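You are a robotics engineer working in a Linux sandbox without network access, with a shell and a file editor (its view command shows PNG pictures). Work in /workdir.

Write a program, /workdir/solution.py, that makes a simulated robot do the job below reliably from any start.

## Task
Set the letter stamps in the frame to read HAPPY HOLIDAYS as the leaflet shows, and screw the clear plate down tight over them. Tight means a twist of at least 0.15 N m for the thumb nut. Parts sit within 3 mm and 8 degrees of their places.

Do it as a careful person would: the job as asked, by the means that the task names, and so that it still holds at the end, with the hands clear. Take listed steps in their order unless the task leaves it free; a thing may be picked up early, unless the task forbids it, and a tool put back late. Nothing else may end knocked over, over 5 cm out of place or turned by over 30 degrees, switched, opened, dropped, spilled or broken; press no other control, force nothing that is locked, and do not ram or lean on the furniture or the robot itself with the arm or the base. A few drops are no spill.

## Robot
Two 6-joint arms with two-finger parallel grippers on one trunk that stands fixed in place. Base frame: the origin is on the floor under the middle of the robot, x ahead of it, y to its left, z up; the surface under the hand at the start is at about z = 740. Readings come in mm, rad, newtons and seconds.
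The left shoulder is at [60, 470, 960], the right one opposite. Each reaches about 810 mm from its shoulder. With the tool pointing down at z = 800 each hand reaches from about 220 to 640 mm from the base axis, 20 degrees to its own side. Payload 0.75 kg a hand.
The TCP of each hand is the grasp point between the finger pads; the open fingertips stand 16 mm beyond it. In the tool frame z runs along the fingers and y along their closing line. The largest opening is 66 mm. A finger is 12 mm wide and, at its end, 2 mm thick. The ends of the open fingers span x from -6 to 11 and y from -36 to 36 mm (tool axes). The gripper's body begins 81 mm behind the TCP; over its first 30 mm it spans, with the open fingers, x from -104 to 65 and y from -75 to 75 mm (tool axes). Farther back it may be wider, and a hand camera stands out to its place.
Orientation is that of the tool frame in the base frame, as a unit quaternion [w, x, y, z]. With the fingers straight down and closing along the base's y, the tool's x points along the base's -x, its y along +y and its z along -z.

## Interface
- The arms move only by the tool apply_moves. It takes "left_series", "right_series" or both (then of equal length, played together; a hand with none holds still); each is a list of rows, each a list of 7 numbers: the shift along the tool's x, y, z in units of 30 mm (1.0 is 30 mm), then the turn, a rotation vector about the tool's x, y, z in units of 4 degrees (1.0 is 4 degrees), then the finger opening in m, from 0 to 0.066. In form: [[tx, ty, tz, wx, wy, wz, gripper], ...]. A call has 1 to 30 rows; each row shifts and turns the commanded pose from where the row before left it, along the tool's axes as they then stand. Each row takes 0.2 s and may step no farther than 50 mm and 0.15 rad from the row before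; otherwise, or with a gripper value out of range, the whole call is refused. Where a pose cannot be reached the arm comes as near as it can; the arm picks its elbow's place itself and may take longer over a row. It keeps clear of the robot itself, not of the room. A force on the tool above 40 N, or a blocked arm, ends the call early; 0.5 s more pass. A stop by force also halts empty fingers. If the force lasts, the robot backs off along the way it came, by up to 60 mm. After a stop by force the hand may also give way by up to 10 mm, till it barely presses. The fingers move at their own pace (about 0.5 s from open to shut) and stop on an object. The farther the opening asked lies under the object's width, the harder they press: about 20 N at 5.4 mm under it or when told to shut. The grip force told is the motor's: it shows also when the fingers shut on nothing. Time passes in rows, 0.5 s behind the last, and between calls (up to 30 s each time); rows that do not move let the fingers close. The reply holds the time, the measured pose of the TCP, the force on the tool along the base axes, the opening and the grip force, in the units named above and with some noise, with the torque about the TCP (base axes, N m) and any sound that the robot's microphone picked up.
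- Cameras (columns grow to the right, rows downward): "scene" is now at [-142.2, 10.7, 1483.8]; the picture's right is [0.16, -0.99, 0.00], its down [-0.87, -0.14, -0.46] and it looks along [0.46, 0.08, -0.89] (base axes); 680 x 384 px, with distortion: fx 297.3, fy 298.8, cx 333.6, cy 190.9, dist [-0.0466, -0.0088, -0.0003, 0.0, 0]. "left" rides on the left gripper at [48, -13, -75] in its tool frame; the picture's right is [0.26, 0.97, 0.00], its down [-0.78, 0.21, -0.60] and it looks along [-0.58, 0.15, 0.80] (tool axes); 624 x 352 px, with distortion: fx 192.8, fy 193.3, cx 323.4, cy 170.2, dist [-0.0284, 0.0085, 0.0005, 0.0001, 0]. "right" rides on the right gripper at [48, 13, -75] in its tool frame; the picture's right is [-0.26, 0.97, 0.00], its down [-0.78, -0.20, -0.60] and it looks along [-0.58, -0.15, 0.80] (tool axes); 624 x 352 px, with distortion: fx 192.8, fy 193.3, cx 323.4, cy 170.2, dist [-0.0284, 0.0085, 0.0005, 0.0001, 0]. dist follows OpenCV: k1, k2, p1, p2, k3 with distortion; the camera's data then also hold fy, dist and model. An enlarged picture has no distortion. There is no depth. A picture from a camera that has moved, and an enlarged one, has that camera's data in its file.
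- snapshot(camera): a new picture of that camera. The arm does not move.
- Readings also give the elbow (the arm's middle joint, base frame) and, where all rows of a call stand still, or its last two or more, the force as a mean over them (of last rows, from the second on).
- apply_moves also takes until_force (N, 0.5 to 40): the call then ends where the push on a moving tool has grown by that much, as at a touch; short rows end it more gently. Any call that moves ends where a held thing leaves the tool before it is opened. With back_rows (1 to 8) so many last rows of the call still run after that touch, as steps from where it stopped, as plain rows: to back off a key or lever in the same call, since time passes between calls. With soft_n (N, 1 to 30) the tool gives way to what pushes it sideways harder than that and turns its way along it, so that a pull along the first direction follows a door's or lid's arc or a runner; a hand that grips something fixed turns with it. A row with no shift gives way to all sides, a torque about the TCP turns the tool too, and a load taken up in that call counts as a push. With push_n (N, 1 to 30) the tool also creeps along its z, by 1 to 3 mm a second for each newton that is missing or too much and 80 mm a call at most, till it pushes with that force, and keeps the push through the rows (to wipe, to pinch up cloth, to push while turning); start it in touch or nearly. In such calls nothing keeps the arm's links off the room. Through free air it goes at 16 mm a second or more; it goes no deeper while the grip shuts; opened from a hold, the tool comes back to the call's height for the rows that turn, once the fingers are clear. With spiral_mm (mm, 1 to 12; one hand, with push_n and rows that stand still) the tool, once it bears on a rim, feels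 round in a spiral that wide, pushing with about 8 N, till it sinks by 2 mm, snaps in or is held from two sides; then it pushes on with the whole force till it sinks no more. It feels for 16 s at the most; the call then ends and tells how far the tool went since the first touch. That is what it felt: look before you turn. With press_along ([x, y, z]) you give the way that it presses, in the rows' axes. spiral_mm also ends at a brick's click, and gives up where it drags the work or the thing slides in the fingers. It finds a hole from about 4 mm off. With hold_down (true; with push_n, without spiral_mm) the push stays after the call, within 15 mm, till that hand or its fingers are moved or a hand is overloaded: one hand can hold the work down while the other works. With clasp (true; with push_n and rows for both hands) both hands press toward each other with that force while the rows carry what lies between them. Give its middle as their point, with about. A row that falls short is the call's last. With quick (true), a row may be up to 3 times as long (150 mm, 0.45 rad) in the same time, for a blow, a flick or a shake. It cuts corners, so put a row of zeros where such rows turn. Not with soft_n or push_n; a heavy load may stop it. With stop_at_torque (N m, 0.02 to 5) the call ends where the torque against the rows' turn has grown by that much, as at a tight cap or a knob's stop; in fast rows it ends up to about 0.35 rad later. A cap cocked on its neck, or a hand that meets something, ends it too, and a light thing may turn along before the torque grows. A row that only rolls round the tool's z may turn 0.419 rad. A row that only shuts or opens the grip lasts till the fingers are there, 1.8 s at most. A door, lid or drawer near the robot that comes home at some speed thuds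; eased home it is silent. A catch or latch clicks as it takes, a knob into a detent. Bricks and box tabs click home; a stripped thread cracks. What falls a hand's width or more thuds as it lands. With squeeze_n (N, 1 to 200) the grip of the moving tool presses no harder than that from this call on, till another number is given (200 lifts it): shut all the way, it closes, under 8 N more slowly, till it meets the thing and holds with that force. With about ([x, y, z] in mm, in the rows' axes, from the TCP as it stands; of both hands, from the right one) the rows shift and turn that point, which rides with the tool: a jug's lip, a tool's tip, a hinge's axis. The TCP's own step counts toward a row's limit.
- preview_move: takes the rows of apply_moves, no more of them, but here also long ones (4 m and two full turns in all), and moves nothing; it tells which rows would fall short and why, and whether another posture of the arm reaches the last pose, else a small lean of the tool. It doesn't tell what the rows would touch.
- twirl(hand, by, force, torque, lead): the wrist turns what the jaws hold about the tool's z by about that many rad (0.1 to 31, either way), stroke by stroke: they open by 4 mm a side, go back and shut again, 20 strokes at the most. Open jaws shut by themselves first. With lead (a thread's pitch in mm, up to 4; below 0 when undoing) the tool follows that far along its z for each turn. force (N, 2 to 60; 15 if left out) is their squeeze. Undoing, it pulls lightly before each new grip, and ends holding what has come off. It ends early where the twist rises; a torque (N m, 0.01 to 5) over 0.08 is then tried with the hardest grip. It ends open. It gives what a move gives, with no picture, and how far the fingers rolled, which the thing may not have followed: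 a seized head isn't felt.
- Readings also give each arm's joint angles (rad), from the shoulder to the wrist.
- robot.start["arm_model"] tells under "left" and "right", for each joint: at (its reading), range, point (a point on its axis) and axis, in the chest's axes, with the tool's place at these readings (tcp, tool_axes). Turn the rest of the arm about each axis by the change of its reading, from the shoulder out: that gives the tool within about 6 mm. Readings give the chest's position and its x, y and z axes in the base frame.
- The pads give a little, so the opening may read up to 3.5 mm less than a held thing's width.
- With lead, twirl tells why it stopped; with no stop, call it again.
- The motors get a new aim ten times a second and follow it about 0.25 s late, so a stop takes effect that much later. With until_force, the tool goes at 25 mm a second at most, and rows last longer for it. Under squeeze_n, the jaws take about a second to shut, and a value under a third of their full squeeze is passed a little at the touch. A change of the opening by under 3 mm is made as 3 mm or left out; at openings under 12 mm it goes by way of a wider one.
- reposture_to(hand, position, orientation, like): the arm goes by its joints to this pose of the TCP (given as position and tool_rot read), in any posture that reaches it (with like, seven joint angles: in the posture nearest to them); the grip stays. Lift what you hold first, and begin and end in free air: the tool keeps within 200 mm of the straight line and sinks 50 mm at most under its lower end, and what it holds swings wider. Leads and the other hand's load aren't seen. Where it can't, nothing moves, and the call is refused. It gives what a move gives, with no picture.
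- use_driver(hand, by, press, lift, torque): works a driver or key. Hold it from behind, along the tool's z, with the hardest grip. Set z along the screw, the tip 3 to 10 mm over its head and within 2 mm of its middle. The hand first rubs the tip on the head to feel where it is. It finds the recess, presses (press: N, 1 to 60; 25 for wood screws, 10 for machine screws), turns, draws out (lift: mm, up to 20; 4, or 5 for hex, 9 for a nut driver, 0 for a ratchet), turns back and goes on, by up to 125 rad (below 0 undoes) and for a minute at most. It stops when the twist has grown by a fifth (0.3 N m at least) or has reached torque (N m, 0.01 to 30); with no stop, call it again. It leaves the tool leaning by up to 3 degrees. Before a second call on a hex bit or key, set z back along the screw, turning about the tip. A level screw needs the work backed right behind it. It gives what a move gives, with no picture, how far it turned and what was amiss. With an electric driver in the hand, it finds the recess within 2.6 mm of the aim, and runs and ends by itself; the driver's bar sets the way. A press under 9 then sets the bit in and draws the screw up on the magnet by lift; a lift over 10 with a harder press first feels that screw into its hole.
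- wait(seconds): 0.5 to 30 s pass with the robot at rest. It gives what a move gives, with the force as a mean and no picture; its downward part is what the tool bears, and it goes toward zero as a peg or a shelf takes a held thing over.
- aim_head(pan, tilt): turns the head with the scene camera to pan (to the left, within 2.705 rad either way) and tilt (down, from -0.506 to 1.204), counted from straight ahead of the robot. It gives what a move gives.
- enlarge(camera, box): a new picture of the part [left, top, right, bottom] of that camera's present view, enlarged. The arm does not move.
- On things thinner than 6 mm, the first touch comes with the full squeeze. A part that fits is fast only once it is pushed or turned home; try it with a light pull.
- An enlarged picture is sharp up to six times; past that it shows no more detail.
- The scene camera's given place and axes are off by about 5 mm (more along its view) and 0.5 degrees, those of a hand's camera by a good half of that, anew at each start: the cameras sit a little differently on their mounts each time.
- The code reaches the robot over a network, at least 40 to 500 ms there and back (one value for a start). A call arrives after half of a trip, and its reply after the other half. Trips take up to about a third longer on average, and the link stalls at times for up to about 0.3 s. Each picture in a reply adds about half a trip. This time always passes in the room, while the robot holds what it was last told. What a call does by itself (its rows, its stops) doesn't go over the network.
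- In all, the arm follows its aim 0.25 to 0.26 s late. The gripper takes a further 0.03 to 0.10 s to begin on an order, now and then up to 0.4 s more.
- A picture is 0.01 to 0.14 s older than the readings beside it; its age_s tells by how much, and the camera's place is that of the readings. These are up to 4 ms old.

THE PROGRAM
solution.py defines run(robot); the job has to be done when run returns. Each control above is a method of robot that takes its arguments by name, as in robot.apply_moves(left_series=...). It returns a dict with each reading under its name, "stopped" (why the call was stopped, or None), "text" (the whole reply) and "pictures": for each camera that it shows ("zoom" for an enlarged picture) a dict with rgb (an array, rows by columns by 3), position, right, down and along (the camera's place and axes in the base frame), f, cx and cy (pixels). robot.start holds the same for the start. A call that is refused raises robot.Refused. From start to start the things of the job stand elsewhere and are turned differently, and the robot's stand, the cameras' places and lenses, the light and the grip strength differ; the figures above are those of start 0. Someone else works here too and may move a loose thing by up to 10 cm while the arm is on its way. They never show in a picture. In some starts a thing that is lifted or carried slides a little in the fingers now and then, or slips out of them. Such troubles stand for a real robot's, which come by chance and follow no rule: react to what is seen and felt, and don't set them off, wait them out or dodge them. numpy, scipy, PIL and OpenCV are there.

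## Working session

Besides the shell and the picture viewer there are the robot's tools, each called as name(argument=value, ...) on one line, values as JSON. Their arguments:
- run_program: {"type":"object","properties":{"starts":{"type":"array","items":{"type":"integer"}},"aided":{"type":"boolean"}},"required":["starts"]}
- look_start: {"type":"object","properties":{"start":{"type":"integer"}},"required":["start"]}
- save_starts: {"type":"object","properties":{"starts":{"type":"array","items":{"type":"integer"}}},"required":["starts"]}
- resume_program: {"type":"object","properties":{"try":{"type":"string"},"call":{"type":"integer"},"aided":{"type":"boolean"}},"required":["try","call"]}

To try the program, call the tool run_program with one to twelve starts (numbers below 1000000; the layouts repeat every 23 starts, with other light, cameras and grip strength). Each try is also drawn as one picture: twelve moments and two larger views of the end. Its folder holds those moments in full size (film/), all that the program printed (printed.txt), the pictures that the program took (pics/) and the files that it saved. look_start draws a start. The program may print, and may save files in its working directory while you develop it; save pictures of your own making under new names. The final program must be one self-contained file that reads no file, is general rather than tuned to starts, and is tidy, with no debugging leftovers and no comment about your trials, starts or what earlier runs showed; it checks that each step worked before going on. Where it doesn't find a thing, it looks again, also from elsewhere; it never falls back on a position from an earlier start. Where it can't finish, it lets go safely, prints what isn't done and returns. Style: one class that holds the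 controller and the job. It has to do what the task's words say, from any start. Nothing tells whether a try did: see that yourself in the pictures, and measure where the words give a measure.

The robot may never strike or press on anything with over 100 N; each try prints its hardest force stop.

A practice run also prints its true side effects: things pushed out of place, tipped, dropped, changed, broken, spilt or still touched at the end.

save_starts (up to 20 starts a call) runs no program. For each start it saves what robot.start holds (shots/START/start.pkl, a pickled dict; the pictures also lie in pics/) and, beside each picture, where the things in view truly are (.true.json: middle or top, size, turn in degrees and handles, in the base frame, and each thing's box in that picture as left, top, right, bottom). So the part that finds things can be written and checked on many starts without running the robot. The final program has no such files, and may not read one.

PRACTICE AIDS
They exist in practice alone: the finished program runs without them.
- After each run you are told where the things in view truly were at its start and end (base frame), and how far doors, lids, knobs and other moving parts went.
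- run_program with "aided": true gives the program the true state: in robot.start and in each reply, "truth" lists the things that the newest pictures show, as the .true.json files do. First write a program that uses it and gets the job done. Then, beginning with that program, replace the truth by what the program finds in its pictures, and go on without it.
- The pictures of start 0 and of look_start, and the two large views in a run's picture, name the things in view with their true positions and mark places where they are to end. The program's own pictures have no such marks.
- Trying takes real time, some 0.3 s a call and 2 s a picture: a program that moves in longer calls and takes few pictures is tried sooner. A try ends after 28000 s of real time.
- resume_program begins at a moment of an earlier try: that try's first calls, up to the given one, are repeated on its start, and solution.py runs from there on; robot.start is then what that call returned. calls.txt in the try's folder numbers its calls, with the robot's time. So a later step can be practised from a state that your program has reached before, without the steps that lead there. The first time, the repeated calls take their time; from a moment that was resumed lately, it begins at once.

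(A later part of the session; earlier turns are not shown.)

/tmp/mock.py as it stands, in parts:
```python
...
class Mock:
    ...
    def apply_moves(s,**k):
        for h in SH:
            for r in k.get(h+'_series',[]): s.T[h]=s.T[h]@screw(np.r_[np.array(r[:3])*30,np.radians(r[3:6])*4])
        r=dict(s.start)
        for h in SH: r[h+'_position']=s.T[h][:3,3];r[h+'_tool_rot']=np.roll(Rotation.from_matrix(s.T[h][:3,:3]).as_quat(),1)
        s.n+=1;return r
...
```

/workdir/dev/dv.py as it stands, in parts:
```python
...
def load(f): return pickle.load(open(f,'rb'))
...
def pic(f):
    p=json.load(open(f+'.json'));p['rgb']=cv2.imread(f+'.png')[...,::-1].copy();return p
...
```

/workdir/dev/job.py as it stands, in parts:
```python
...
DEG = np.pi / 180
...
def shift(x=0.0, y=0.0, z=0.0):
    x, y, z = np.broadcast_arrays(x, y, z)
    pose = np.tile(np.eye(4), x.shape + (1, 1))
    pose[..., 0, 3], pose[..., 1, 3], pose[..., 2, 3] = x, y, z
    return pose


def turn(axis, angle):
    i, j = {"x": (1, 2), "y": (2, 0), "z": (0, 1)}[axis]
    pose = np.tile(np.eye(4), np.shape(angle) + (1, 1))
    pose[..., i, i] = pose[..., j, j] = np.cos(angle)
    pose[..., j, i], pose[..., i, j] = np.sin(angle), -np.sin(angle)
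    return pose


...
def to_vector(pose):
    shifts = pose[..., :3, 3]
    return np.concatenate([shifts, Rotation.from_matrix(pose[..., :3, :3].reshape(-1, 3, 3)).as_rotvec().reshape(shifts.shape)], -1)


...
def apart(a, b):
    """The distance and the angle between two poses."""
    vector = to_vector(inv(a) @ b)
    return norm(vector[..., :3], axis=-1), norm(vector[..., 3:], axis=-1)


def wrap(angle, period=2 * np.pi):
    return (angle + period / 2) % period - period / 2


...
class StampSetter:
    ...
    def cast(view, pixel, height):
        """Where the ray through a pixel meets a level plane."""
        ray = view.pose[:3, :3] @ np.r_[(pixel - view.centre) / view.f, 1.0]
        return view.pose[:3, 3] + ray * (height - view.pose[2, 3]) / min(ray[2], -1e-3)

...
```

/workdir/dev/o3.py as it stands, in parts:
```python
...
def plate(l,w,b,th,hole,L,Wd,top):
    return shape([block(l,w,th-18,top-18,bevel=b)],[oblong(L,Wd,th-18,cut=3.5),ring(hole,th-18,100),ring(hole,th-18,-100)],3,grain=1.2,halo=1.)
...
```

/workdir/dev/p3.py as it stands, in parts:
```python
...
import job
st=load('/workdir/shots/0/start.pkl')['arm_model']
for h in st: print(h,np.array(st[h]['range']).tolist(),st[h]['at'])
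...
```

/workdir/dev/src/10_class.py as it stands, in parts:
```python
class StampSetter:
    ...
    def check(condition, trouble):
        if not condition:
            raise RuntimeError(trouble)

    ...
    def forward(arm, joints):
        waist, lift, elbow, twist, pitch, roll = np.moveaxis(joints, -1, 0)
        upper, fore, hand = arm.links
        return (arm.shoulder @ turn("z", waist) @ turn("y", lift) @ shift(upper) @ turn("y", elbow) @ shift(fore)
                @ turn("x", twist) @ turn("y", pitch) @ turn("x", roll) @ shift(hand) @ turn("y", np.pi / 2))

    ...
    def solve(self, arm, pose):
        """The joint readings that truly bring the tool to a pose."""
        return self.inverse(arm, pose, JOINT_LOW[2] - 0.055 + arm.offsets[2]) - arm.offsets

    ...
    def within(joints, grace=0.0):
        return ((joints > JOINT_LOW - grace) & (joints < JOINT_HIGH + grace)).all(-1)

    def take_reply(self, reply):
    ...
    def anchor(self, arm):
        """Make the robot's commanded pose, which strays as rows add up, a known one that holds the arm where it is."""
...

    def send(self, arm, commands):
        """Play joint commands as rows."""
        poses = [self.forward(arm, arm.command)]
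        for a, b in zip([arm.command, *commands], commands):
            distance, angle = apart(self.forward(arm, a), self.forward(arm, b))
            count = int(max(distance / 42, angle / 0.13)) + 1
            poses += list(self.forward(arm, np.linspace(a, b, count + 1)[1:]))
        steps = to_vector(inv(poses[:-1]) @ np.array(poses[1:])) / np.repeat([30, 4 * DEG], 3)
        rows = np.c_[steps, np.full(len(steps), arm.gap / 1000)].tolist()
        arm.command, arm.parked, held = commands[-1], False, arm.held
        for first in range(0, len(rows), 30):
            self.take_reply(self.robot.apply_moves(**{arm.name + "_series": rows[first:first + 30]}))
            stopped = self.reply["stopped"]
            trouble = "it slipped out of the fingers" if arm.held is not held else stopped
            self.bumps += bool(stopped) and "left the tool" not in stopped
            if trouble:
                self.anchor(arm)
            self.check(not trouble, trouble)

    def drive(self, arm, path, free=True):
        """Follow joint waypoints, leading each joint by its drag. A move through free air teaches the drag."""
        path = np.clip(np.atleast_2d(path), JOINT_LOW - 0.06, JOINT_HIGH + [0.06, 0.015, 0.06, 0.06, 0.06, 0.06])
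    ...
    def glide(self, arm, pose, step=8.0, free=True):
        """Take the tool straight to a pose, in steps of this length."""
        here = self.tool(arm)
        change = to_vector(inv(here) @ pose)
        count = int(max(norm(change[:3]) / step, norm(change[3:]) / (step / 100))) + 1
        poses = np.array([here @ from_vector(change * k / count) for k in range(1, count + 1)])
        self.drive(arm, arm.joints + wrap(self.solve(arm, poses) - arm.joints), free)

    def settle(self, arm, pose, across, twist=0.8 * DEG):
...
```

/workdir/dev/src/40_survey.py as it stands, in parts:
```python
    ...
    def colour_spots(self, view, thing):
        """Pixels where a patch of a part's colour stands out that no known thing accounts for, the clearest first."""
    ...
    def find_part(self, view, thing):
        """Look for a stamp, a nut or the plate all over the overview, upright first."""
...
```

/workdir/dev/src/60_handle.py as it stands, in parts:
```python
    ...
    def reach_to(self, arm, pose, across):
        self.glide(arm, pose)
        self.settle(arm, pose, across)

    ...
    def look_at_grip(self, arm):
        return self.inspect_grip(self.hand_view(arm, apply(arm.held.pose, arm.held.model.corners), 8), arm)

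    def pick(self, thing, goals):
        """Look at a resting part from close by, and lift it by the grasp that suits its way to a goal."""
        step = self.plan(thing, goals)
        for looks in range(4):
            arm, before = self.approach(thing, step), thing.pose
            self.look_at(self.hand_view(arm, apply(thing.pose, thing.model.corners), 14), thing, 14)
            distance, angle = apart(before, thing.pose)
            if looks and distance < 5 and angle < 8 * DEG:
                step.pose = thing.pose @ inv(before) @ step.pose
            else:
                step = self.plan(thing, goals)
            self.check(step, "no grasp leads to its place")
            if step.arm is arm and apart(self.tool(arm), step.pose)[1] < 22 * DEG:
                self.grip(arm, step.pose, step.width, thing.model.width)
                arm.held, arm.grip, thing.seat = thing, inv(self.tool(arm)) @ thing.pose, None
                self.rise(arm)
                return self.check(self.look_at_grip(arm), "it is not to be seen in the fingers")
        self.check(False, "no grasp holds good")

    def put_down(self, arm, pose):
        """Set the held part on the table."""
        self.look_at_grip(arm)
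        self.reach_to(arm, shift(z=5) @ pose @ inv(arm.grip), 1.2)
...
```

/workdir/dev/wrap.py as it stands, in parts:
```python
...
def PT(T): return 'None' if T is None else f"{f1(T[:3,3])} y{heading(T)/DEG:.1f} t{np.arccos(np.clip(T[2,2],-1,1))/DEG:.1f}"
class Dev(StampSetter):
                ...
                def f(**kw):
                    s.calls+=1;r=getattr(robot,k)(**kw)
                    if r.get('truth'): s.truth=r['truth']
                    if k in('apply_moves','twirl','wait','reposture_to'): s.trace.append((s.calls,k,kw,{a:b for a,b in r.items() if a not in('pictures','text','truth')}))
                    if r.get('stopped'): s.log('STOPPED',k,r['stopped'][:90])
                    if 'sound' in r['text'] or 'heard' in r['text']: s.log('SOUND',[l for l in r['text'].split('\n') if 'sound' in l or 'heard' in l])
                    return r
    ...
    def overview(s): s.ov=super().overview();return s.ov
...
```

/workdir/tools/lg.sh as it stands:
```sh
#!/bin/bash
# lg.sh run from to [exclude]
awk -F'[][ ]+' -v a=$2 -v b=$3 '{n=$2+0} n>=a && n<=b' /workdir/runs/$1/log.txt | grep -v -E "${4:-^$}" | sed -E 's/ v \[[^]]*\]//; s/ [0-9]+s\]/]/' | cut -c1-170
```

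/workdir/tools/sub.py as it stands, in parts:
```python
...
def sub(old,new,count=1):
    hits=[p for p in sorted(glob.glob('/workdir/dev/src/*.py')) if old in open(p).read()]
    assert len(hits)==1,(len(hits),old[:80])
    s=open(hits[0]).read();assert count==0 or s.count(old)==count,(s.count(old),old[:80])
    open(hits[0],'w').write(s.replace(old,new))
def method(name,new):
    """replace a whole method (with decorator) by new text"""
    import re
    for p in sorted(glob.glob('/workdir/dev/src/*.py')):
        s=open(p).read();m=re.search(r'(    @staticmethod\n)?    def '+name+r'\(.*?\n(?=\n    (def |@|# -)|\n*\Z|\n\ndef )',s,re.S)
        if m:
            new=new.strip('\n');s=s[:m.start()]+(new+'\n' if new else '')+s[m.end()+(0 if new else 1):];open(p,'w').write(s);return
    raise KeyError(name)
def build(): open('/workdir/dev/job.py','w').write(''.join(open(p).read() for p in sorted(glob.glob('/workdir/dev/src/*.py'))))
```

```bash
cd /workdir && cat > /tmp/e2.py <<'EOF'
import sys; sys.path.insert(0,'/workdir/tools')
from sub import *
method('send','''
    def send(self, arm, commands):
        """Play joint commands as rows."""
        path = [arm.command]
        for a, b in zip([arm.command, *commands], commands):
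            distance, angle = apart(self.forward(arm, a), self.forward(arm, b))
            path += list(np.linspace(a, b, int(max(distance / 42, angle / 0.13, abs(b - a).max() / 0.13)) + 2)[1:])
        poses = self.forward(arm, np.array(path))
        steps = to_vector(inv(poses[:-1]) @ poses[1:]) / np.repeat([30, 4 * DEG], 3)
        rows = np.c_[steps, np.full(len(steps), arm.gap / 1000)].tolist()
        arm.parked, held = False, arm.held
        for first in range(0, len(rows), 30):
            self.take_reply(self.robot.apply_moves(**{arm.name + "_series": rows[first:first + 30]}))
            stopped = self.reply["stopped"]
            arm.command = arm.joints if stopped else path[min(first + 30, len(rows))]
            trouble = "it slipped out of the fingers" if arm.held is not held else stopped
            self.bumps += bool(stopped) and "left the tool" not in stopped
            if trouble:
                self.anchor(arm)
            self.check(not trouble, trouble)
''')
sub('''        self.drive(arm, arm.joints + wrap(self.solve(arm, poses) - arm.joints), free)
''','''        path = np.unwrap([arm.joints, *self.solve(arm, poses)], axis=0)[1:]
        self.check(self.within(path, 0.3).all(), "the wrist does not turn so far")
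        self.drive(arm, path, free)
''')
sub('''        self.look_at_grip(arm)
        self.reach_to(arm, shift(z=5) @ pose @ inv(arm.grip), 1.2)
        self.glide(arm, shift(z=-2) @ pose @ inv(arm.grip), 2.5, free=False)
        thing = arm.held
''','''        self.look_at_grip(arm)
        thing, quarters = arm.held, pose @ turn("z", np.arange(4) * np.pi / 2)
        pose = quarters[apart(thing.pose, quarters)[1].argmin()]
        self.reach_to(arm, shift(z=5) @ pose @ inv(arm.grip), 1.2)
        self.glide(arm, shift(z=-2) @ pose @ inv(arm.grip), 2.5, free=False)
''')
build()
EOF
python3 /tmp/e2.py; cat dev/src/20_models.py; grep -n "stamp H" runs/033_start66/log.txt | sed -E 's/ [0-9]+s\]/]/' | cut -c1-190 | head -40
```

```text
    # ---------------------------------------------------------------- what the things look like
    # grain: finest detail worth matching; halo: margin it hides around itself; rests: how it can lie on a level top;
    # period: turn after which it looks the same; sides: pose and width of each way to close on it; width: the least of those;
    # places: where it may go in the frame; play: how far it may seem off there sideways, in height, in tilt and in turn;
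    # descent: the height over its place that it is lined up at, and those that it is then lowered to.

    @staticmethod
    def stamp_model(letter):
        colour, ink, outline = LETTERS[letter]
        marks = [np.array([[*map(float, point.split(",")), 70] for point in part.split()]) / 10
                 for part in outline.split("|")]
        glyph = np.zeros((280, 280), np.uint8)
        cv2.fillPoly(glyph, [np.int32(mark[:, :2] * 20 + 140) for mark in marks], 1)
        glyph = cv2.resize(cv2.GaussianBlur(ink * glyph.astype(float), (0, 0), 5), (40, 40), interpolation=cv2.INTER_AREA)
        solids = [block(17.6, 17.6, -7.5, 7, bevel=0.5, cut=0.4),
                  solid(oblong(14, 14, -7), oblong(14, 14, -19), oblong(12, 12, -21)), block(11, 11, -23, -21)]
        quarters = turn("z", np.arange(4) * np.pi / 2)
        rests = [shift(z=23), shift(z=7) @ turn("x", np.pi), *(shift(z=9) @ turn("y", np.pi / 2) @ quarters)]
        sides = [(turn("z", k * np.pi / 4), 24.7 if k % 2 else 18.0) for k in range(8)]
        sides += [(shift(z=-8) @ turn("x", way * np.pi / 2), 30.0) for way in (-1, 1)]
        return shape(solids, marks, 1.3, name=f"stamp {letter}", grain=0.7, halo=1.0, colour=colour, glyph=glyph,
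                     rests=rests, period=np.pi if letter in "IO" else 2 * np.pi, width=18.0,
                     sides=sides,
                     places=[(x, y, 7) for wanted, x, y in POCKETS if wanted == letter], play=(2, 3.5, 6 * DEG, 6 * DEG),
                     descent=(19, 8, -1.5))

    @staticmethod
    def nut_model():
        wheel = solid(*[ring(radius, z, corners=12) for radius, z in ((12.5, -4.7), (12.8, -4.4), (12.8, 3.8), (11.8, 4.8))],
                      crease=0.8)
        flats = (np.arange(12) + 0.5) * np.pi / 6
        rests = [shift(z=9.2), shift(z=4.8) @ turn("x", np.pi), shift(z=12.4) @ turn("y", np.pi / 2) @ turn("z", flats[0])]
        collar = [solid(ring(8, -9), ring(8, -4.7)), solid(ring(4.2, -9), ring(4.2, -8.7))]
        hole = ring(3.3, 4.8, corners=12)
        ends = shape([], [hole], 0.7, grain=0.7, bulk=[wheel]), shape(collar, [], 1.0, grain=0.7)
        return shape([wheel, *collar], [hole], 1.4, ends=ends,
                     name="thumb nut", grain=0.7, halo=1.0, colour=(0.28, 0.88, 0.7), rests=rests, period=np.pi / 6,
                     sides=[(turn("z", flat), 24.7) for flat in flats], width=24.7, places=[(x, 0, 32) for x in STUDS],
                     play=(3, 6, 8 * DEG, 16 * DEG), descent=(11, 5, 0))

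    @staticmethod
    def plate_model():
        marks = [oblong(226, 66, -13, cut=3.5)] + [ring(4.1, -13, x, corners=10) for x in STUDS]
        return shape([block(89, 15.6, -13, 9, bevel=1.5, cut=1.5)], marks, 3.0, name="clear plate", grain=1.2, halo=1.0,
                     clear=[block(226, 66, -18, -13)], colour=(0.42, 0.38, 0.4), rests=[shift(z=18)], period=np.pi,
                     sides=[(turn("z", way), 16.0) for way in (0, np.pi)], width=16.0, places=[(0, 0, 32)],
                     play=(2.5, 3.5, 2.5 * DEG, 3 * DEG), descent=(19, 8, -1.5))

    @staticmethod
    def frame_model(filled=()):
        heads = [block(17.6, 17.6, -0.5, 14, x, y, bevel=0.5, cut=0.4) for x, y in filled]
        posts = [solid(ring(radius, low, x), ring(radius, high, x))
                 for x in STUDS for radius, low, high in ((8, 0, 14), (3, 14, 30.5))]
        pockets = [oblong(14.8, 14.8, 0, x, y) for _, x, y in POCKETS]
        return shape([block(230, 90, -12, 0, cut=3.5)] + posts + heads, pockets, 3.0, name="frame", grain=1.2, halo=0.0,
                     rests=[shift(z=17.5)], period=2 * np.pi)

    @staticmethod
    def rack_model():
        holes = [oblong(15, 15, 0, x, y) for x in (-72, -24, 24, 72) for y in (-50, 0, 50)]
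        return shape([block(196, 156, -16.5, 0), block(200.5, 162, -23, -16.5)], holes, 5.0, name="rack", grain=2.0, halo=0.0,
                     rests=[shift(z=25)], period=np.pi)

    @staticmethod
    def tray_model():
        rails = [block(10, 90, 0, 11.5, x, 33) for x in (-65, 65)]
        pegs = [block(5, 5, 0, 8, x, -55) for x in (0, 60)]
        return shape([block(220, 160, -7, 0), block(31, 31, 0, 16, -57, -54)] + rails + pegs,
                     [oblong(15, 15, 16, -57, -54)], 5.0, name="tray", grain=2.0, halo=0.0, rests=[shift(z=8)],
                     period=2 * np.pi)

    @staticmethod
    def leaflet_model():
        lean = turn("x", 60 * DEG)
        strips = [solid(apply(lean, block(424, 20, -3, 0, y=y).points), crease=-1) for y in range(10, 300, 20)]
        panels = [apply(lean, oblong(100, 125, 0, x, 69)) for x in (-150, -50, 50, 150)]
        return shape([solid(apply(lean, block(424, 297, -3, 0, y=148.5).points))], panels, 6.0, name="leaflet", grain=2.5,
                     halo=0.0, bulk=strips, rests=[shift(z=2)], period=2 * np.pi)

    @staticmethod
    def finger_model(gap):
        """Both fingers in the tool frame, at this opening."""
        fingers = []
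        for side in (-1, 1):
            tips = np.array([(-1.5, -0.12, 16.35), (8.15, 0.08, 16.9), (-1.5, 1.43, 16.35), (8.15, 1.63, 16.9)])
            slopes = np.array([(-0.373, 0.103, -1), (0.183, 0.103, -1), (-0.373, 0.439, -1), (0.193, 0.439, -1)])
            fingers.append(solid((np.vstack([tips, tips + 65 * slopes]) + [0, gap / 2, 0]) * [1, side, 1]))
        return shape(fingers, [], 1.2, grain=0.7, halo=1.0)
21:[84] SURVEY leaflet [691.7, 58.8, 743.1] y-90.6 t0.1; clear plate [623.5, -147.9, 777.8] y91.3 t0.0; stamp H [678.2, 399.5, 763.0] y142.6 t0.0; stamp A [603.0, 349.8, 772.1] y-89.0 t0.0; 
48:[119] ===== set_part stamp H (-42.0, 20.0, 7)
49:[119]  plan stamp H left lean 20 depth 0.5 w18  [-0.06, -0.38, 0.76, -0.21, 0.95, 0.73] 0.0s
50:[119]  plan stamp H left lean -0 depth 3.5 w18  [-0.03, -0.78, 1.56, 0.04, 0.8, 1.45] 4.0s
51:[119]  plan stamp H left lean 20 depth 0.5 w18  [-0.06, -0.38, 0.76, -0.21, 0.95, 0.73] 0.0s
52:[122]   m24 stamp H 0.81 [678.9, 399.8, 763.7] y144.3 t0.2 d [0.8, 0.2, 0.7] 1.8 v [0.0, -17.5, -0.0, -17.5]
53:[122]  plan stamp H left lean 20 depth 0.5 w18  [-0.06, -0.39, 0.76, -0.2, 0.94, 0.69] 0.1s
57:[128]   m25 stamp H 0.79 [680.2, 400.9, 800.0] y144.1 t0.4 d [-0.0, 0.7, -0.3] 0.7 v [0.0, -16.8, -0.2, -16.9]
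59:[128]  plan stamp H left lean 20 True [348.9, 88.0, 764.3] y-96.3 t0.1 [-1.02, -0.49, 0.97, 0.25, 1.41, -2.54] 0.0s
60:[132]   m26 stamp H 0.91 [348.5, 88.3, 801.0] y-96.5 t0.2 d [0.1, 0.3, -0.4] 0.3 v [0.0, -3.2, -0.0, -3.3]
64:[136]   m28 stamp H 0.90 [347.5, 89.4, 783.0] y-97.0 t0.1 d [0.0, -0.1, 0.1] 0.4 v [0.0, -3.7, -0.0, -3.7]
72:[145]   m31 stamp H 0.90 [348.9, 88.2, 764.9] y-95.9 t0.2 d [-0.3, -0.9, 0.8] 0.7 v [-0.0, -7.4, 0.0, -7.4]
73:[145]  SEAT stamp H True [-41.8, 19.9, 7.3] y0.5 t0.2
177:[227] ===== set_part stamp H (-73.5, -20.0, 7)
178:[227]  plan stamp H left lean 0 depth 3.5 w18  [-0.01, -0.78, 1.57, 0.04, 0.8, -1.68] 3.8s
179:[227]  plan stamp H left lean 0 depth 3.5 w18  [-0.01, -0.78, 1.57, 0.04, 0.8, -1.68] 4.5s
180:[230]   m64 stamp H 0.57 [488.4, 466.5, 750.4] y-174.2 t86.6 d [-0.3, 0.5, 1.4] 3.5
181:[230]  plan stamp H left lean 37 depth 3.5 w18  [0.27, -0.68, 1.54, -0.74, 1.01, 2.29] 0.8s
182:[234]   m65 stamp H 0.50 [489.2, 465.6, 749.1] y-173.5 t88.0 d [0.8, -0.9, -1.3] 1.6 v [-15.9, -0.9, -15.9, 0.0]
183:[234]   m66 stamp H 0.78 [488.9, 466.2, 749.6] y169.7 t90.0 d [0.5, -0.3, -0.8] 92.0 v [0.0, -15.7, -0.4, -15.8]
184:[234]  plan stamp H left lean -0 depth 3.5 w18  [-0.03, -0.77, 1.56, 0.04, 0.81, 1.45] 4.0s
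185:[237]   m67 stamp H 0.71 [488.7, 466.3, 749.0] y-17.9 t90.2 d [-0.2, 0.1, -0.6] 0.5 v [0.0, -2.6, -0.1, -2.6]
189:[243]   m68 stamp H 0.78 [489.2, 467.0, 783.0] y-110.7 t90.3 d [0.3, 1.1, 0.7] 0.4 v [0.0, -8.5, -0.2, -8.5]
191:[243]  plan stamp H left lean -0 False [340.0, 260.0, 749.0] y15.0 t90.0 [-0.66, -0.95, 1.92, 0.04, 0.62, 2.23] 4.0s
192:[246]   m69 stamp H 0.77 [339.7, 260.2, 784.3] y41.9 t89.7 d [-0.2, -0.1, -0.5] 0.2 v [0.0, -8.6, -0.2, -8.6]
197:[250]  plan stamp H left lean 50 depth 3.5 w18  [-0.38, -0.51, 1.34, -0.43, 1.53, 2.74] 0.7s
198:[253]   m70 stamp H 0.85 [341.1, 257.9, 749.4] y99.9 t90.0 d [-0.2, -1.4, 0.4] 0.5 v [0.0, -19.0, -0.4, -19.0]
199:[253]  plan stamp H left lean 50 depth 3.5 w18  [-0.38, -0.51, 1.34, -0.43, 1.54, 2.73] 1.0s
203:[258]   m71 stamp H 0.85 [341.7, 256.9, 782.7] y-173.0 t90.9 d [0.5, 0.4, -0.3] 1.5 v [0.0, -17.9, -0.5, -17.8]
205:[258]  plan stamp H left lean -41 False [340.0, 260.0, 763.0] y-105.0 t0.0 [-0.23, -0.87, 2.01, -1.08, 0.84, -0.57] 0.7s
206:[262]   m72 stamp H 0.87 [341.1, 259.7, 798.5] y-104.9 t0.2 d [-0.0, -0.0, 0.0] 0.2 v [0.0, -18.5, -0.4, -18.5]
211:[266]  plan stamp H left lean 0 depth 3.5 w18  [-0.66, -0.98, 1.9, 0.04, 0.67, 1.19] 0.2s
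212:[270]   m73 stamp H 0.83 [341.6, 259.5, 763.0] y-104.3 t0.4 d [0.3, -0.9, -0.0] 0.8 v [0.0, -18.7, -0.1, -18.7]
213:[270]  plan stamp H left lean -0 depth 3.5 w18  [-0.66, -0.98, 1.89, 0.05, 0.68, 1.16] 0.1s
217:[276]   m74 stamp H 0.85 [341.0, 259.1, 796.6] y-104.4 t0.5 d [0.1, -0.0, 0.0] 0.3 v [0.0, -19.4, -0.3, -19.3]
219:[276]  plan stamp H left lean 0 True [312.2, 124.4, 763.6] y-96.3 t0.1 [-0.95, -0.81, 1.56, 0.04, 0.84, 0.73] 0.0s
220:[279]   m75 stamp H 0.90 [311.0, 125.4, 799.6] y-96.4 t0.8 d [-0.0, -0.1, -0.3] 0.3 v [0.0, -11.1, -0.1, -11.1]
224:[281]   m77 stamp H 0.91 [312.4, 124.2, 784.0] y-96.4 t0.1 d [-0.0, 0.0, 0.1] 0.1 v [0.0, -10.9, -0.0, -10.9]
232:[286]   m80 stamp H 0.89 [313.2, 123.4, 764.6] y-95.9 t1.5 d [0.3, -0.7, 0.2] 1.5 v [0.0, -12.8, -0.2, -12.8]
233:[286]  SEAT stamp H True [-73.1, -19.4, 7.2] y0.4 t1.5
```

```bash
cd /workdir && tools/lg.sh 033_start62 530 640 "settle|sink" | head -70; grep -n "SURVEY" runs/033_start62/log.txt | head -1 | grep -o "clear plate[^;]*"
```

```text
[536] SURVEY 
[536]   overview m190
[536] ===== set_part stamp H (-42.0, 20.0, 7)
[536] ===== set_part stamp A (-21.0, 20.0, 7)
[536] ===== set_part stamp P (0.0, 20.0, 7)
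[536] ===== set_part stamp P (21.0, 20.0, 7)
[536] ===== set_part stamp Y (42.0, 20.0, 7)
[536] ===== set_part stamp H (-73.5, -20.0, 7)
[536] ===== set_part stamp O (-52.5, -20.0, 7)
[536] ===== set_part stamp L (-31.5, -20.0, 7)
[536] ===== set_part stamp I (-10.5, -20.0, 7)
[536] ===== set_part stamp D (10.5, -20.0, 7)
[536] ===== set_part stamp A (31.5, -20.0, 7)
[536] ===== set_part stamp Y (52.5, -20.0, 7)
[536] ===== set_part stamp S (73.5, -20.0, 7)
[536] ===== set_part clear plate (0, 0, 32)
[536]  plan clear plate left lean 0 depth 3.5 w16  [0.67, -1.04, 2.05, 0.06, 0.62, 0.73] 0.0s
[536]  plan clear plate left lean 0 depth 3.5 w16  [0.67, -1.04, 2.05, 0.06, 0.62, 0.73] 0.0s
[540]   m191 clear plate 0.32 [286.2, 667.6, 755.7] y179.0 t1.8 d [-16.9, 2.6, -2.4] 1.8
[540]   m192 clear plate 0.33 [287.8, 666.7, 753.7] y178.8 t3.5 d [-15.3, 1.8, -4.4] 90.8
[540]   m193 clear plate 0.41 [306.1, 667.1, 761.6] y-179.3 t14.5 d [2.9, 2.1, 3.6] 19.6
[540] !!! TROUBLE it is not where it was
[551] SURVEY clear plate [303.3, 665.0, 758.0] y178.7 t0.0
[551]   overview m194
[551]  plan clear plate left lean 0 depth 3.5 w16  [0.67, -1.04, 2.05, 0.06, 0.62, 0.73] 0.0s
[551]  plan clear plate left lean 0 depth 3.5 w16  [0.67, -1.04, 2.05, 0.06, 0.62, 0.73] 0.0s
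[555]   m195 clear plate 0.31 [287.8, 667.9, 754.7] y179.0 t0.9 d [-15.5, 3.0, -3.3] 0.9
[555]   m196 clear plate 0.32 [284.5, 667.3, 753.7] y179.0 t2.7 d [-18.8, 2.3, -4.3] 90.6
[555]   m197 clear plate 0.43 [308.2, 667.5, 762.1] y-179.0 t16.8 d [4.9, 2.5, 4.1] 21.1
[555] !!! TROUBLE it is not where it was
[566] SURVEY clear plate None
[566]   overview m198
[566]  SEEK clear plate [303.3, 665.0, 758.0] y178.7 t0.0
[571]   m199 clear plate 0.39 [254.0, 666.7, 760.2] y-0.3 t3.2 d [1.4, -15.9, 0.2] 3.2
[571]   m200 clear plate 0.35 [250.1, 669.0, 752.4] y-0.6 t0.8 d [-2.5, -13.5, -7.6] 91.6
[571]   m201 clear plate 0.39 [254.8, 668.3, 753.6] y1.4 t8.5 d [2.1, -14.3, -6.4] 9.6
[572]   m202 clear plate 0.25 [253.4, 641.6, 758.0] y-0.3 t2.3 d [2.8, -5.2, -2.0] 2.3
[572]   m203 clear plate 0.36 [253.6, 664.8, 765.9] y179.0 t1.7 d [3.0, 18.0, 5.9] 88.0
[572]   m204 clear plate 0.38 [253.3, 662.8, 768.4] y178.9 t10.7 d [2.7, 16.0, 8.4] 179.0
[582]   m205 clear plate 0.44 [301.8, 654.4, 764.3] y-0.7 t0.5 d [6.6, 18.6, 4.3] 0.9
[582]   m206 clear plate 0.43 [295.9, 646.8, 770.7] y177.8 t2.0 d [0.7, 11.0, 10.7] 86.9
[582]   m207 clear plate 0.47 [298.4, 651.9, 766.1] y2.5 t3.2 d [3.3, 16.1, 6.1] 11.5
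[583]   m208 clear plate 0.44 [347.3, 660.9, 758.9] y-1.1 t1.2 d [-4.4, -9.2, -1.1] 1.7
[583]   m209 clear plate 0.43 [346.0, 669.4, 752.0] y-1.5 t2.9 d [-5.7, -0.6, -8.0] 92.4
[583]   m210 clear plate 0.48 [351.1, 669.8, 766.8] y15.7 t13.6 d [-0.6, -0.2, 6.8] 18.5
[591]   m211 clear plate 0.46 [568.3, 652.1, 762.8] y-0.2 t1.2 d [-3.6, 6.7, 2.8] 1.2
[591]   m212 clear plate 0.46 [572.6, 649.9, 763.6] y-179.9 t2.3 d [0.7, 4.4, 3.6] 89.2
[591]   m213 clear plate 0.49 [572.8, 653.0, 759.2] y2.1 t6.2 d [0.9, 7.6, -0.8] 15.3
[592]   m214 clear plate 0.40 [592.7, 659.4, 754.0] y0.4 t4.4 d [-3.9, -19.7, -6.0] 4.4
[592]   m215 clear plate 0.46 [595.3, 665.2, 749.2] y-0.5 t3.1 d [-1.3, -13.9, -10.8] 91.5
[592]   m216 clear plate 0.45 [595.3, 665.2, 749.2] y-0.5 t3.1 d [-1.3, -13.9, -10.8] 12.4
[596]   m217 clear plate 0.11 [599.3, 159.3, 785.7] y-2.2 t1.3 d [-7.3, -6.3, 0.7] 2.6
[596]   m218 clear plate 0.25 [603.3, 172.6, 779.8] y87.8 t0.9 d [-3.2, 7.0, -5.3] 3.2
[596]   m219 clear plate 0.28 [606.1, 174.1, 769.6] y87.3 t16.3 d [-0.5, 8.5, -15.5] 88.1
[600]   m220 clear plate 0.11 [455.6, 125.7, 793.7] y2.6 t0.3 d [6.8, -10.9, 8.6] 2.6
[600]   m221 clear plate 0.18 [462.1, 141.2, 796.2] y91.2 t6.0 d [13.3, 4.6, 11.2] 6.0
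[600]   m222 clear plate 0.17 [463.7, 136.1, 794.6] y87.9 t5.5 d [14.9, -0.5, 9.6] 87.9
[601]   m223 clear plate 0.00
[601]   m224 clear plate 0.00
[601]   m225 clear plate 0.00
[605]   m226 clear plate 0.05 [488.9, 138.8, 789.0] y2.0 t0.8 d [-1.9, -12.9, 3.9] 2.1
[605]   m227 clear plate 0.04 [476.1, 150.2, 795.7] y10.5 t4.7 d [-14.7, -1.5, 10.6] 80.6
[605]   m228 clear plate 0.30 [509.9, 147.6, 776.1] y84.6 t13.0 d [19.1, -4.1, -9.0] 84.8
[610]   m229 clear plate 0.13 [603.9, 136.2, 787.1] y-6.7 t3.7 d [-5.5, -1.6, 2.0] 7.7
[610]   m230 clear plate 0.23 [601.0, 136.5, 789.1] y88.4 t2.7 d [-8.4, -1.4, 4.0] 3.7
[610]   m231 clear plate 0.28 [604.3, 136.6, 790.5] y88.5 t12.2 d [-5.1, -1.3, 5.4] 88.5
[611]   m232 clear plate 0.19 [599.7, 166.3, 785.2] y1.3 t3.1 d [-4.6, -4.4, 0.1] 3.4
[611]   m233 clear plate 0.38 [601.1, 184.4, 789.6] y88.5 t0.2 d [-3.1, 13.7, 4.5] 2.4
[611]   m234 clear plate 0.40 [601.2, 177.5, 784.6] y89.3 t6.9 d [-3.1, 6.8, -0.5] 89.4
[615]   m235 clear plate 0.27 [504.7, 234.5, 780.4] y-1.5 t1.2 d [1.4, -5.7, -4.7] 1.9
clear plate [303.1, 664.9, 758.1] y178.7 t0.0
```

```bash
cd /workdir && grep -n "overview m" runs/033_start62/log.txt | head -8; cd dev; python3 - <<'EOF'
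import cv2
a=cv2.imread('/workdir/runs/033_start62/ov/194.jpg');print(a.shape)
cv2.imwrite('/workdir/view/a.png',cv2.resize(a,None,fx=0.75,fy=0.75,interpolation=cv2.INTER_AREA))
EOF
cat q6.py | head -40; ls /workdir/runs/033_start62/pics | head -5; ls /workdir/runs/033_start62/pics | wc -l
```

```text
22:[84 180s]   overview m17
181:[239 504s]   overview m68
502:[536 1126s]   overview m190
524:[551 1156s]   overview m194
532:[566 1187s]   overview m198
(930, 1870, 3)
from dv import *
import sys
def restored(run,name='state.pkl'):
    n=int(run.split('start')[-1]);st=load(f'/workdir/shots/{n}/start.pkl')
    S=StampSetter(Bag(start=st));d=load(f'/workdir/runs/{run}/{name}')
    for a,v in zip(S.arms,d['arms']): vars(a).update(v);a.held=S.things[a.held] if a.held else None
    for t,v in zip(S.things,d['things']): vars(t).update(v)
    vars(S).update(d['rest']);return S
if __name__=='__main__':
  for run,name in (('026_start4','stamp Y'),('026_start5','stamp O')):
    S=restored(run);p=[t for t in S.stamps if t.model.name==name and abs(t.pose[2,2])<.5][0]
    print(p.pose[:3,3],p.pose[:3,2],S.frame.pose[:3,3])
    for fr in (0,1):
        if fr: S.frame.pose=shift(340,45,757.5)@turn('z',np.pi/2)
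        t=time.time();st=S.plan(p,S.frame.pose@S.seats(p.model,p.model.places[:1]))
        print(st and (st.arm.name,st.width,st.cost,np.arccos(-st.pose[2,2])/DEG,S.solve(st.arm,st.pose)),time.time()-t)
000_left.json
000_left.png
000_right.json
000_right.png
000_scene.json
448
```

View /workdir/view/a.png

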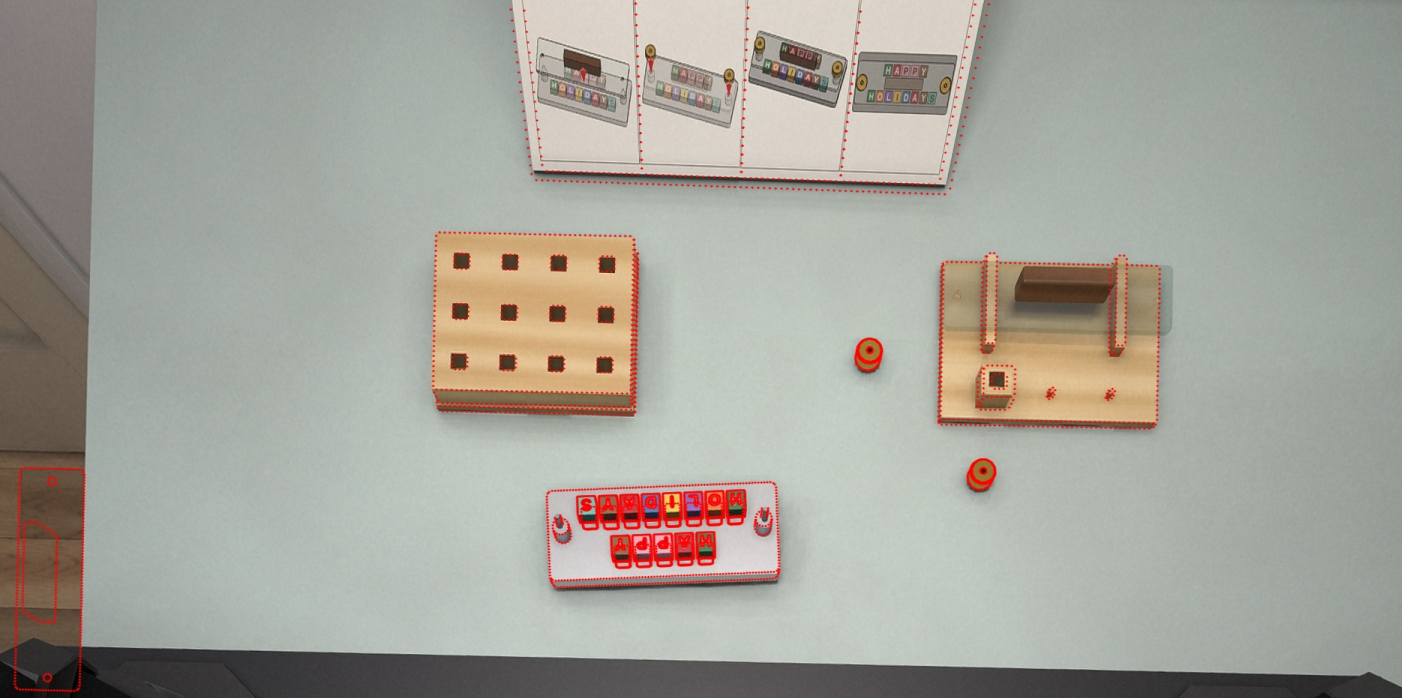

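```bash
cd /workdir && ls runs/033_start62/pics | sed -n 6,80p | tr '\n' ' '; cat runs/033_start62/pics/010_zoom.json 2>/dev/null | head -c 600; ls dev; cat dev/dv.py
```

```text
000_scene.png 002_scene.json 002_scene.png 011_zoom.json 011_zoom.png 019_zoom.json 019_zoom.png 023_zoom.json 023_zoom.png 024_zoom.json 024_zoom.png 025_zoom.json 025_zoom.png 026_zoom.json 026_zoom.png 027_zoom.json 027_zoom.png 028_zoom.json 028_zoom.png 029_zoom.json 029_zoom.png 030_zoom.json 030_zoom.png 035_zoom.json 035_zoom.png 039_zoom.json 039_zoom.png 043_zoom.json 043_zoom.png 047_zoom.json 047_zoom.png 051_zoom.json 051_zoom.png 056_zoom.json 056_zoom.png 060_zoom.json 060_zoom.png 068_zoom.json 068_zoom.png 073_zoom.json 073_zoom.png 077_zoom.json 077_zoom.png 080_zoom.json 080_zoom.png 085_zoom.json 085_zoom.png 089_zoom.json 089_zoom.png 093_zoom.json 093_zoom.png 097_zoom.json 097_zoom.png 098_zoom.json 098_zoom.png 099_zoom.json 099_zoom.png 100_zoom.json 100_zoom.png 101_zoom.json 101_zoom.png 102_zoom.json 102_zoom.png 103_zoom.json 103_zoom.png 104_zoom.json 104_zoom.png 109_zoom.json 109_zoom.png 116_zoom.json 116_zoom.png 121_zoom.json 121_zoom.png 132_zoom.json 132_zoom.png __pycache__
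base.py
c1.py
c2.pkl
c2.py
c3.py
c4.py
core.py
d2.py
d3.py
dim.py
dv.py
e1.pkl
e1.py
e17.npy
e2.py
edge.py
f1.py
f2.py
f3.py
f4.py
f5.py
faces.pkl
g1.py
geo.py
job.py
job_old.py
kin.py
lastlook.py
lay0.pkl
lay1.pkl
lay10.pkl
lay11.pkl
lay2.pkl
lay3.pkl
lay4.pkl
lay5.pkl
lay6.pkl
lay7.pkl
lay8.pkl
lay9.pkl
m1.py
m2.py
m3.py
m4.py
m5.py
m6.py
o1.py
o2.py
o3.py
o4.py
ovs.py
p1.py
p2.py
p3.py
pairs.pkl
pairs.py
pairs2.py
poses9.pkl
q1.py
q2.py
q3.py
q4.py
q5.py
q6.py
q7.py
q8.py
q9.py
r1.pkl
r1.py
r2.py
r2_-.pkl
r2_m.pkl
r2_mw.pkl
r2_w.pkl
r3.py
r4.py
r5.py
r6.py
r7.py
r8.py
r8_a.pkl
r8_b.pkl
r9.py
s1.py
s2.py
sol_dev.py
sol_job1.py
sol_safe1.py
src
src_ctx4
src_ctx5
src_ctx6
src_ctx7
src_ctx8
wrap.py
x_insert.py
import sys,pickle,json,glob,time; sys.path.insert(0,'/workdir/dev')
from job import *
np.set_printoptions(precision=2,suppress=True,linewidth=200)
def VO(p,pose=None): return bare().view_of(p,StampSetter.camera_pose(p) if pose is None else pose)
def load(f): return pickle.load(open(f,'rb'))
def bare(): return StampSetter.__new__(StampSetter)
def draw(S,view,items,others=(),sc=1,crop=None,gamma=.75):
    im=cv2.resize((255*(view.rgb[...,::-1]/255.)**gamma).astype(np.uint8),None,fx=sc,fy=sc,interpolation=cv2.INTER_CUBIC);A=[]
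    for m,T in items:
        _,px,_=S.outline(view,m,T,others);A.append(px)
        for u in px: cv2.circle(im,tuple(np.round(((u+.5)*sc-.5)*16).astype(int)),14,(0,0,255),-1,cv2.LINE_AA,4)
    if crop:
        c=S.project(view,items[0][1][:3,3])[0]*sc
        im=cv2.getRectSubPix(im,(crop,crop) if np.isscalar(crop) else crop,(float(np.round(c[0])),float(np.round(c[1]))))
    return im
def grid(ims,cols,out='/workdir/view/a.png'):
    h=max(i.shape[0] for i in ims);w=max(i.shape[1] for i in ims);M=np.zeros(((len(ims)+cols-1)//cols*h,cols*w,3),np.uint8)
    for k,i in enumerate(ims): M[k//cols*h:k//cols*h+i.shape[0],k%cols*w:k%cols*w+i.shape[1]]=i
    cv2.imwrite(out,M)
def truth(s): return json.load(open(glob.glob(f'/workdir/shots/{s}/pics/*scene.true.json')[0]))['things']
def mosaic(s,f=1250):
    pics=[load(f'/workdir/runs/005_start{s}/t{i}.pkl')['pic'] for i in range(6)]
    lo=np.min([(-p['cx']*f/p['f'],-p['cy']*f/p['f']) for p in pics],0);hi=np.max([((680-p['cx'])*f/p['f'],(384-p['cy'])*f/p['f']) for p in pics],0)
    size=tuple((hi-lo).astype(int));out=np.zeros((size[1],size[0],3),np.uint8)
    for p in pics:
        k=f/p['f'];M=np.array([[k,0,-p['cx']*k-lo[0]],[0,k,-p['cy']*k-lo[1]]])
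        cv2.warpAffine(np.ascontiguousarray(p['rgb']),M,size,out,cv2.INTER_LINEAR,cv2.BORDER_TRANSPARENT)
    return VO(dict(pics[0],rgb=out,f=f,cx=-lo[0],cy=-lo[1]))
def topdown(pics,k=1.3):
    pose=shift(*pics[0]['position'])@turn('z',-np.pi/2)@turn('x',np.pi);f=k*(pose[2,3]-TABLE)
    c=np.array([(700-pose[1,3])*k,(880-pose[0,3])*k]);size=(int(1400*k),int(700*k));K=np.array([[f,0,c[0]],[0,f,c[1]],[0,0,1]])
    out=np.zeros((size[1],size[0],3),np.uint8)+np.median(pics[1]['rgb'].reshape(-1,3),0).astype(np.uint8)
    for p in pics:
        v=VO(p);Kp=np.array([[v.f,0,v.centre[0]],[0,v.f,v.centre[1]],[0,0,1]])
        cv2.warpPerspective(np.ascontiguousarray(p['rgb']),K@pose[:3,:3].T@v.pose[:3,:3]@inv(Kp),size,out,cv2.INTER_LINEAR,cv2.BORDER_TRANSPARENT)
    return VO(dict(rgb=out,f=f,cx=c[0],cy=c[1]),pose)
COL=dict(H='green',A='red',P='pink',Y='brown',O='orange',L='purple',I='yellow',D='blue',S='teal')
def furnish(S):
    mk=lambda m:Bag(model=m,pose=None,votes=np.zeros(4),score=0)
    S.frame,S.rack,S.tray,S.leaflet,S.plate=[mk(f()) for f in(S.frame_model,S.rack_model,S.tray_model,S.leaflet_model,S.plate_model)]
    S.stamps=[mk(S.stamp_model(l)) for l,_,_ in POCKETS];S.nuts=[mk(S.nut_model()) for _ in STUDS]
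    S.things=[S.frame,S.rack,S.tray,S.leaflet,S.plate]+S.stamps+S.nuts
def fixed_view(S,s):
    v=topdown([load(f'/workdir/runs/005_start{s}/t{i}.pkl')['pic'] for i in range(6)])
    F=[t for t in truth(s) if 'frame' in t['name']][0];T0=shift(*F['centre'][:2],756.5)@turn('z',F['yaw']*DEG);m=S.frame_model()
    T=S.match(v,m,np.array([T0]),30,[],np.array([10,10,10,.004,.004,.2])).pose
    for _ in range(2): T,sc=S.fit(v,m,T,[],np.array([10,10,10,.002,.002,.2]))
    v.pose=shift(*(T0-T)[:3,3])@v.pose
    return v,(T0-T)[:3,3],to_vector(T@inv(T0))[3:]/DEG,sc
def rv(f):
    d=load(f);rgb,pose,fo,c=d[:4]
    return bare().view_of(dict(rgb=rgb,f=fo,cx=c[0],cy=c[1]),pose),*d[4:]
def pic(f):
    p=json.load(open(f+'.json'));p['rgb']=cv2.imread(f+'.png')[...,::-1].copy();return p
def scat(x,y,c=None,title='',w=400,h=300):
    im=np.full((h,w,3),255,np.uint8);x=np.array(x,float);y=np.array(y,float);c=np.zeros(len(x)) if c is None else np.array(c,float)
    x0,x1,y0,y1=x.min(),x.max()+1e-9,y.min(),y.max()+1e-9;U=lambda a:int(40+(a-x0)/(x1-x0)*(w-50));V=lambda a:int(h-20-(a-y0)/(y1-y0)*(h-40))
    for lo,hi,ax in((x0,x1,0),(y0,y1,1)):
        st=10**np.floor(np.log10((hi-lo)/2.5));st*=1 if (hi-lo)/st<8 else 2 if (hi-lo)/st<14 else 5
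        for t in np.arange(np.ceil(lo/st)*st,hi,st):
            cv2.line(im,*(((U(t),0),(U(t),h-20)) if ax==0 else ((40,V(t)),(w,V(t)))),(215,215,215));cv2.putText(im,'%g'%round(t,4),(U(t)-8,h-5) if ax==0 else (2,V(t)+4),0,.38,(0,0,0))
    col=cv2.applyColorMap(np.uint8(255*(c-c.min())/(np.ptp(c)+1e-9))[None],cv2.COLORMAP_JET)[0]
    for a,b,k in zip(x,y,col): cv2.circle(im,(U(a),V(b)),2,k.tolist(),-1)
    cv2.putText(im,title,(45,12),0,.45,(0,0,0));return im
```

```bash
cd /workdir/dev && head -50 q9.py; echo -----; head -30 q8.py; echo ----; cat q7.py | head -30; cat ../runs/033_start62/pics/097_zoom.json; nproc; free -g | head -2
```

```text
from q7 import *
wheel = solid(*[ring(radius, z, corners=12) for radius, z in ((11.8, -4.8), (12.8, -3.8), (12.8, 3.8), (11.8, 4.8))],crease=0.8)
collar,bore=solid(ring(8,-9),ring(8,-4.8)),solid(ring(4.2,-9),ring(4.2,-8.7))
M=shape([wheel,collar,bore],[ring(3.3,4.8,corners=12)],1.4,grain=.7,halo=1.,colour=m.colour)
K=shape([collar,bore],[],1.0,grain=.7,halo=1.);W=Bag(solids=[wheel],halo=-0.1)
for run in ['028_start6','028_start4','028_start9','028_start5','028_start7','026_start11','026_start2','026_start10']:
    rows=[]
    for n,sc,p in list(views(run,'thumb nut')):
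        if not (p[2]<760 or run=='028_start6' and 244<n<316 and n%3==0 or n%9==0): continue
        v,G,radius,slack,others=case(run,n)
        a0=S.match(v,m,G,radius,others,slack);a=S.match(v,M,G,radius,others,slack);T=a.pose@F
        b=S.fit(v,K,T,others+[Bag(model=W,pose=T)],np.array([.5,.5,.5,.01,.01,.01]))[1]
        rows.append(f"{n}:{a0.score:.2f}>{a.score:.2f}/{b:.2f}@{a.pose[2,3]-a0.pose[2,3]:.1f}")
    print(run,*rows)
-----
from q7 import *
def nut(rc=7.6,zc=-9.2,rb=4.1,bev=1.0,zw=-4.7):
    wheel = solid(*[ring(radius, z, corners=12) for radius, z in ((12.8-bev, zw), (12.8, zw+bev), (12.8, 3.8), (11.8, 4.8))],crease=0.8)
    return shape([wheel,solid(ring(rc,zc),ring(rc,zw)),solid(ring(rb,zc),ring(rb,zc+.3))],[ring(3.3,4.8,corners=12)],1.4,grain=.7,halo=1.,colour=m.colour)
if __name__=='__main__':
  C=[]
  for n in (245,266,270,263,246,281):
    v,G,radius,slack,others=case('028_start6',n);a=S.match(v,m,G,radius,others,slack);C.append((v,a.pose@F,others))
  def ev(**k):
    M=nut(**k);R=[S.match(v,M,T[None],2,o,RESTING) for v,T,o in C];return np.array([r.score for r in R]),R,M
  for k,vals in dict(rc=(7,7.3,7.6,8,8.5),zc=(-8.2,-8.7,-9.2,-9.7,-10.2),rb=(3.8,4.1,4.4),bev=(.3,.6,1.,1.3),zw=(-4.4,-4.7,-5.1)).items():
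    print(k,[(x,round(ev(**{k:x})[0].mean(),3)) for x in vals])
  sc,R,M=ev();print(sc)
  grid([draw(S,v,[(M,r.pose)],o,sc=2,crop=420) for (v,T,o),r in zip(C,R)],3)
----
from dv import *
import re
S=bare();m=S.nut_model();F=shift(z=0)@turn('x',np.pi)
def views(run,name):
    for l in open(f'/workdir/runs/{run}/log.txt'):
        g=re.search(r' m(\d+) '+name+r' (0\.\d+) \[([^\]]*)\]',l)
        if g and float(g[2])>.45: yield int(g[1]),float(g[2]),np.array(eval(g[3]))
MOD={'frame':S.frame_model(),'rack':S.rack_model(),'tray':S.tray_model(),'leaflet':S.leaflet_model(),'clear plate':S.plate_model(),'thumb nut':m,**{f'stamp {l}':S.stamp_model(l) for l in LETTERS}}
def case(run,n):
    v,name,G,radius,slack,oth,lg,rg=rv(f'/workdir/runs/{run}/ov/{n}.pkl')
    others=[Bag(model=MOD[a] if a else S.finger_model(lg if T[1,3]>-1e9 and abs(lg-0)>=0 and v.pose[1,3]>-1e9 and LEFT(v,T) else rg),pose=T) for a,T in oth];v.fingers=others[-1:]
    return v,G,radius,slack,others
def LEFT(v,T): return (inv(T)@v.pose)[1,3]<0
if __name__=='__main__':
  out=[]
  for run in ['028_start6','028_start4','028_start9','026_start11','026_start2']:
    rows=[]
    for n,sc,p in list(views(run,'thumb nut')):
        if not (p[2]<760 or run=='028_start6' and 244<n<316 and n%3==0 or n%7==0): continue
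        v,G,radius,slack,others=case(run,n)
        a=S.match(v,m,G,radius,others,slack);b=S.match(v,m,a.pose@F@turn('z',np.array([-15,-7,0,7])*DEG),3,others,RESTING)
        rows.append(f"{n}:{a.score:.2f}/{b.score:.2f}@{a.pose[2,3]:.0f}/{b.pose[2,3]:.0f}")
    print(run,*rows)
{"position": [-129.3, 0.1, 1497.3], "right": [0.0003, -1.0, 0.0], "down": [-0.7831, -0.0002, -0.6219], "along": [0.6219, 0.0002, -0.7831], "f": 1527.4, "cx": -392.1, "cy": 437.3, "age_s": 0.091}2
               total        used        free      shared  buff/cache   available
Mem:               3           0           3           0           0           3
```

```bash
cd /workdir/dev && ls ../shots | tr '\n' ' '; ls ../runs/033_start62 | tr '\n' ' ' | cut -c1-600; cat > sv.py <<'EOF'
from dv import *
import re,os
from wrap import PT
def groups(run):
    fs=sorted(glob.glob(f'/workdir/runs/{run}/pics/*_zoom.json'),key=lambda f:int(os.path.basename(f).split('_')[0]))
    fs=[f[:-5] for f in fs if json.load(open(f))['position'][2]>1400]
    return [fs[i:i+8] for i in range(0,len(fs),8)]
def states(run): return sorted(glob.glob(f'/workdir/runs/{run}/state[0-9]*.pkl'),key=lambda f:int(re.findall(r'\d+',f)[-1]))
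def replay(run,g=1,state=1,cls=StampSetter):
    S=cls(Bag(start=load('/workdir/shots/0/start.pkl')));d=load(states(run)[state])
    for t,v in zip(S.things,d['things']): vars(t).update(v)
    vars(S).update(d['rest']);tiles=iter(groups(run)[g])
    for a in S.arms: a.parked=True
    S.zoom=lambda *a:pic(next(tiles));v=S.overview();S.overview=lambda:v
    return S,v
if __name__=='__main__':
    S,v=replay(sys.argv[1])
    S.plate.pose=None
    om=S.match
    def m(*a,**k):
        r=om(*a,**k);print('  %.2f'%r.score,PT(r.pose) if r.score else '');return r
    S.match=m;print([S.cast(v,p,760)[:2].round() for p in S.colour_spots(v,S.plate)]);S.find_part(v,S.plate)
EOF
python3 sv.py 033_start62
```

```text
0 1 10 11 2 3 4 5 6 7 8 9 calls.txt film film.png log.txt ov pics printed.txt solution.py state.pkl state0.pkl state141.pkl state161.pkl state184.pkl state206.pkl state225.pkl state265.pkl state303.pkl state330.pkl state360.pkl state382.pkl state422.pkl state444.pkl state506.pkl state526.pkl state536.pkl state655.pkl state754.pkl state84.pkl trace.pkl 
[array([259., 681.]), array([412., 666.]), array([259., 651.]), array([373., 668.]), array([371., 634.]), array([285., 666.]), array([337., 637.]), array([307., 642.]), array([ 597., -376.]), array([446., 632.]), array([677., 330.]), array([ 546., -407.]), array([505., 189.]), array([ 580., -278.]), array([ 563., -429.]), array([612., 240.]), array([522., 637.]), array([551., 688.]), array([ 544., -300.]), array([ 548., -278.]), array([609.,  94.]), array([553., 138.]), array([612., 182.]), array([512., 242.]), array([ 544., -354.]), array([ 544., -376.]), array([648., 201.]), array([ 495., -293.]), array([563., 242.]), array([ 466., -188.]), array([509.,  96.]), array([334.,  14.]), array([558.,  96.]), array([597., 145.]),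 array([573.,  70.]), array([553.,  70.])]
  0.38 [303.1, 665.0, 758.0] y-1.3 t0.0
  0.37 [386.8, 663.0, 758.0] y178.6 t0.0
  0.38 [303.1, 664.9, 758.1] y178.7 t0.0
  0.37 [386.8, 663.0, 758.0] y-1.4 t0.0
  0.37 [386.8, 663.0, 758.0] y-1.4 t0.0
  0.38 [320.8, 664.6, 758.0] y178.6 t0.0
  0.38 [320.8, 664.6, 758.0] y178.6 t0.0
  0.38 [320.8, 664.6, 758.0] y-1.4 t0.0
```

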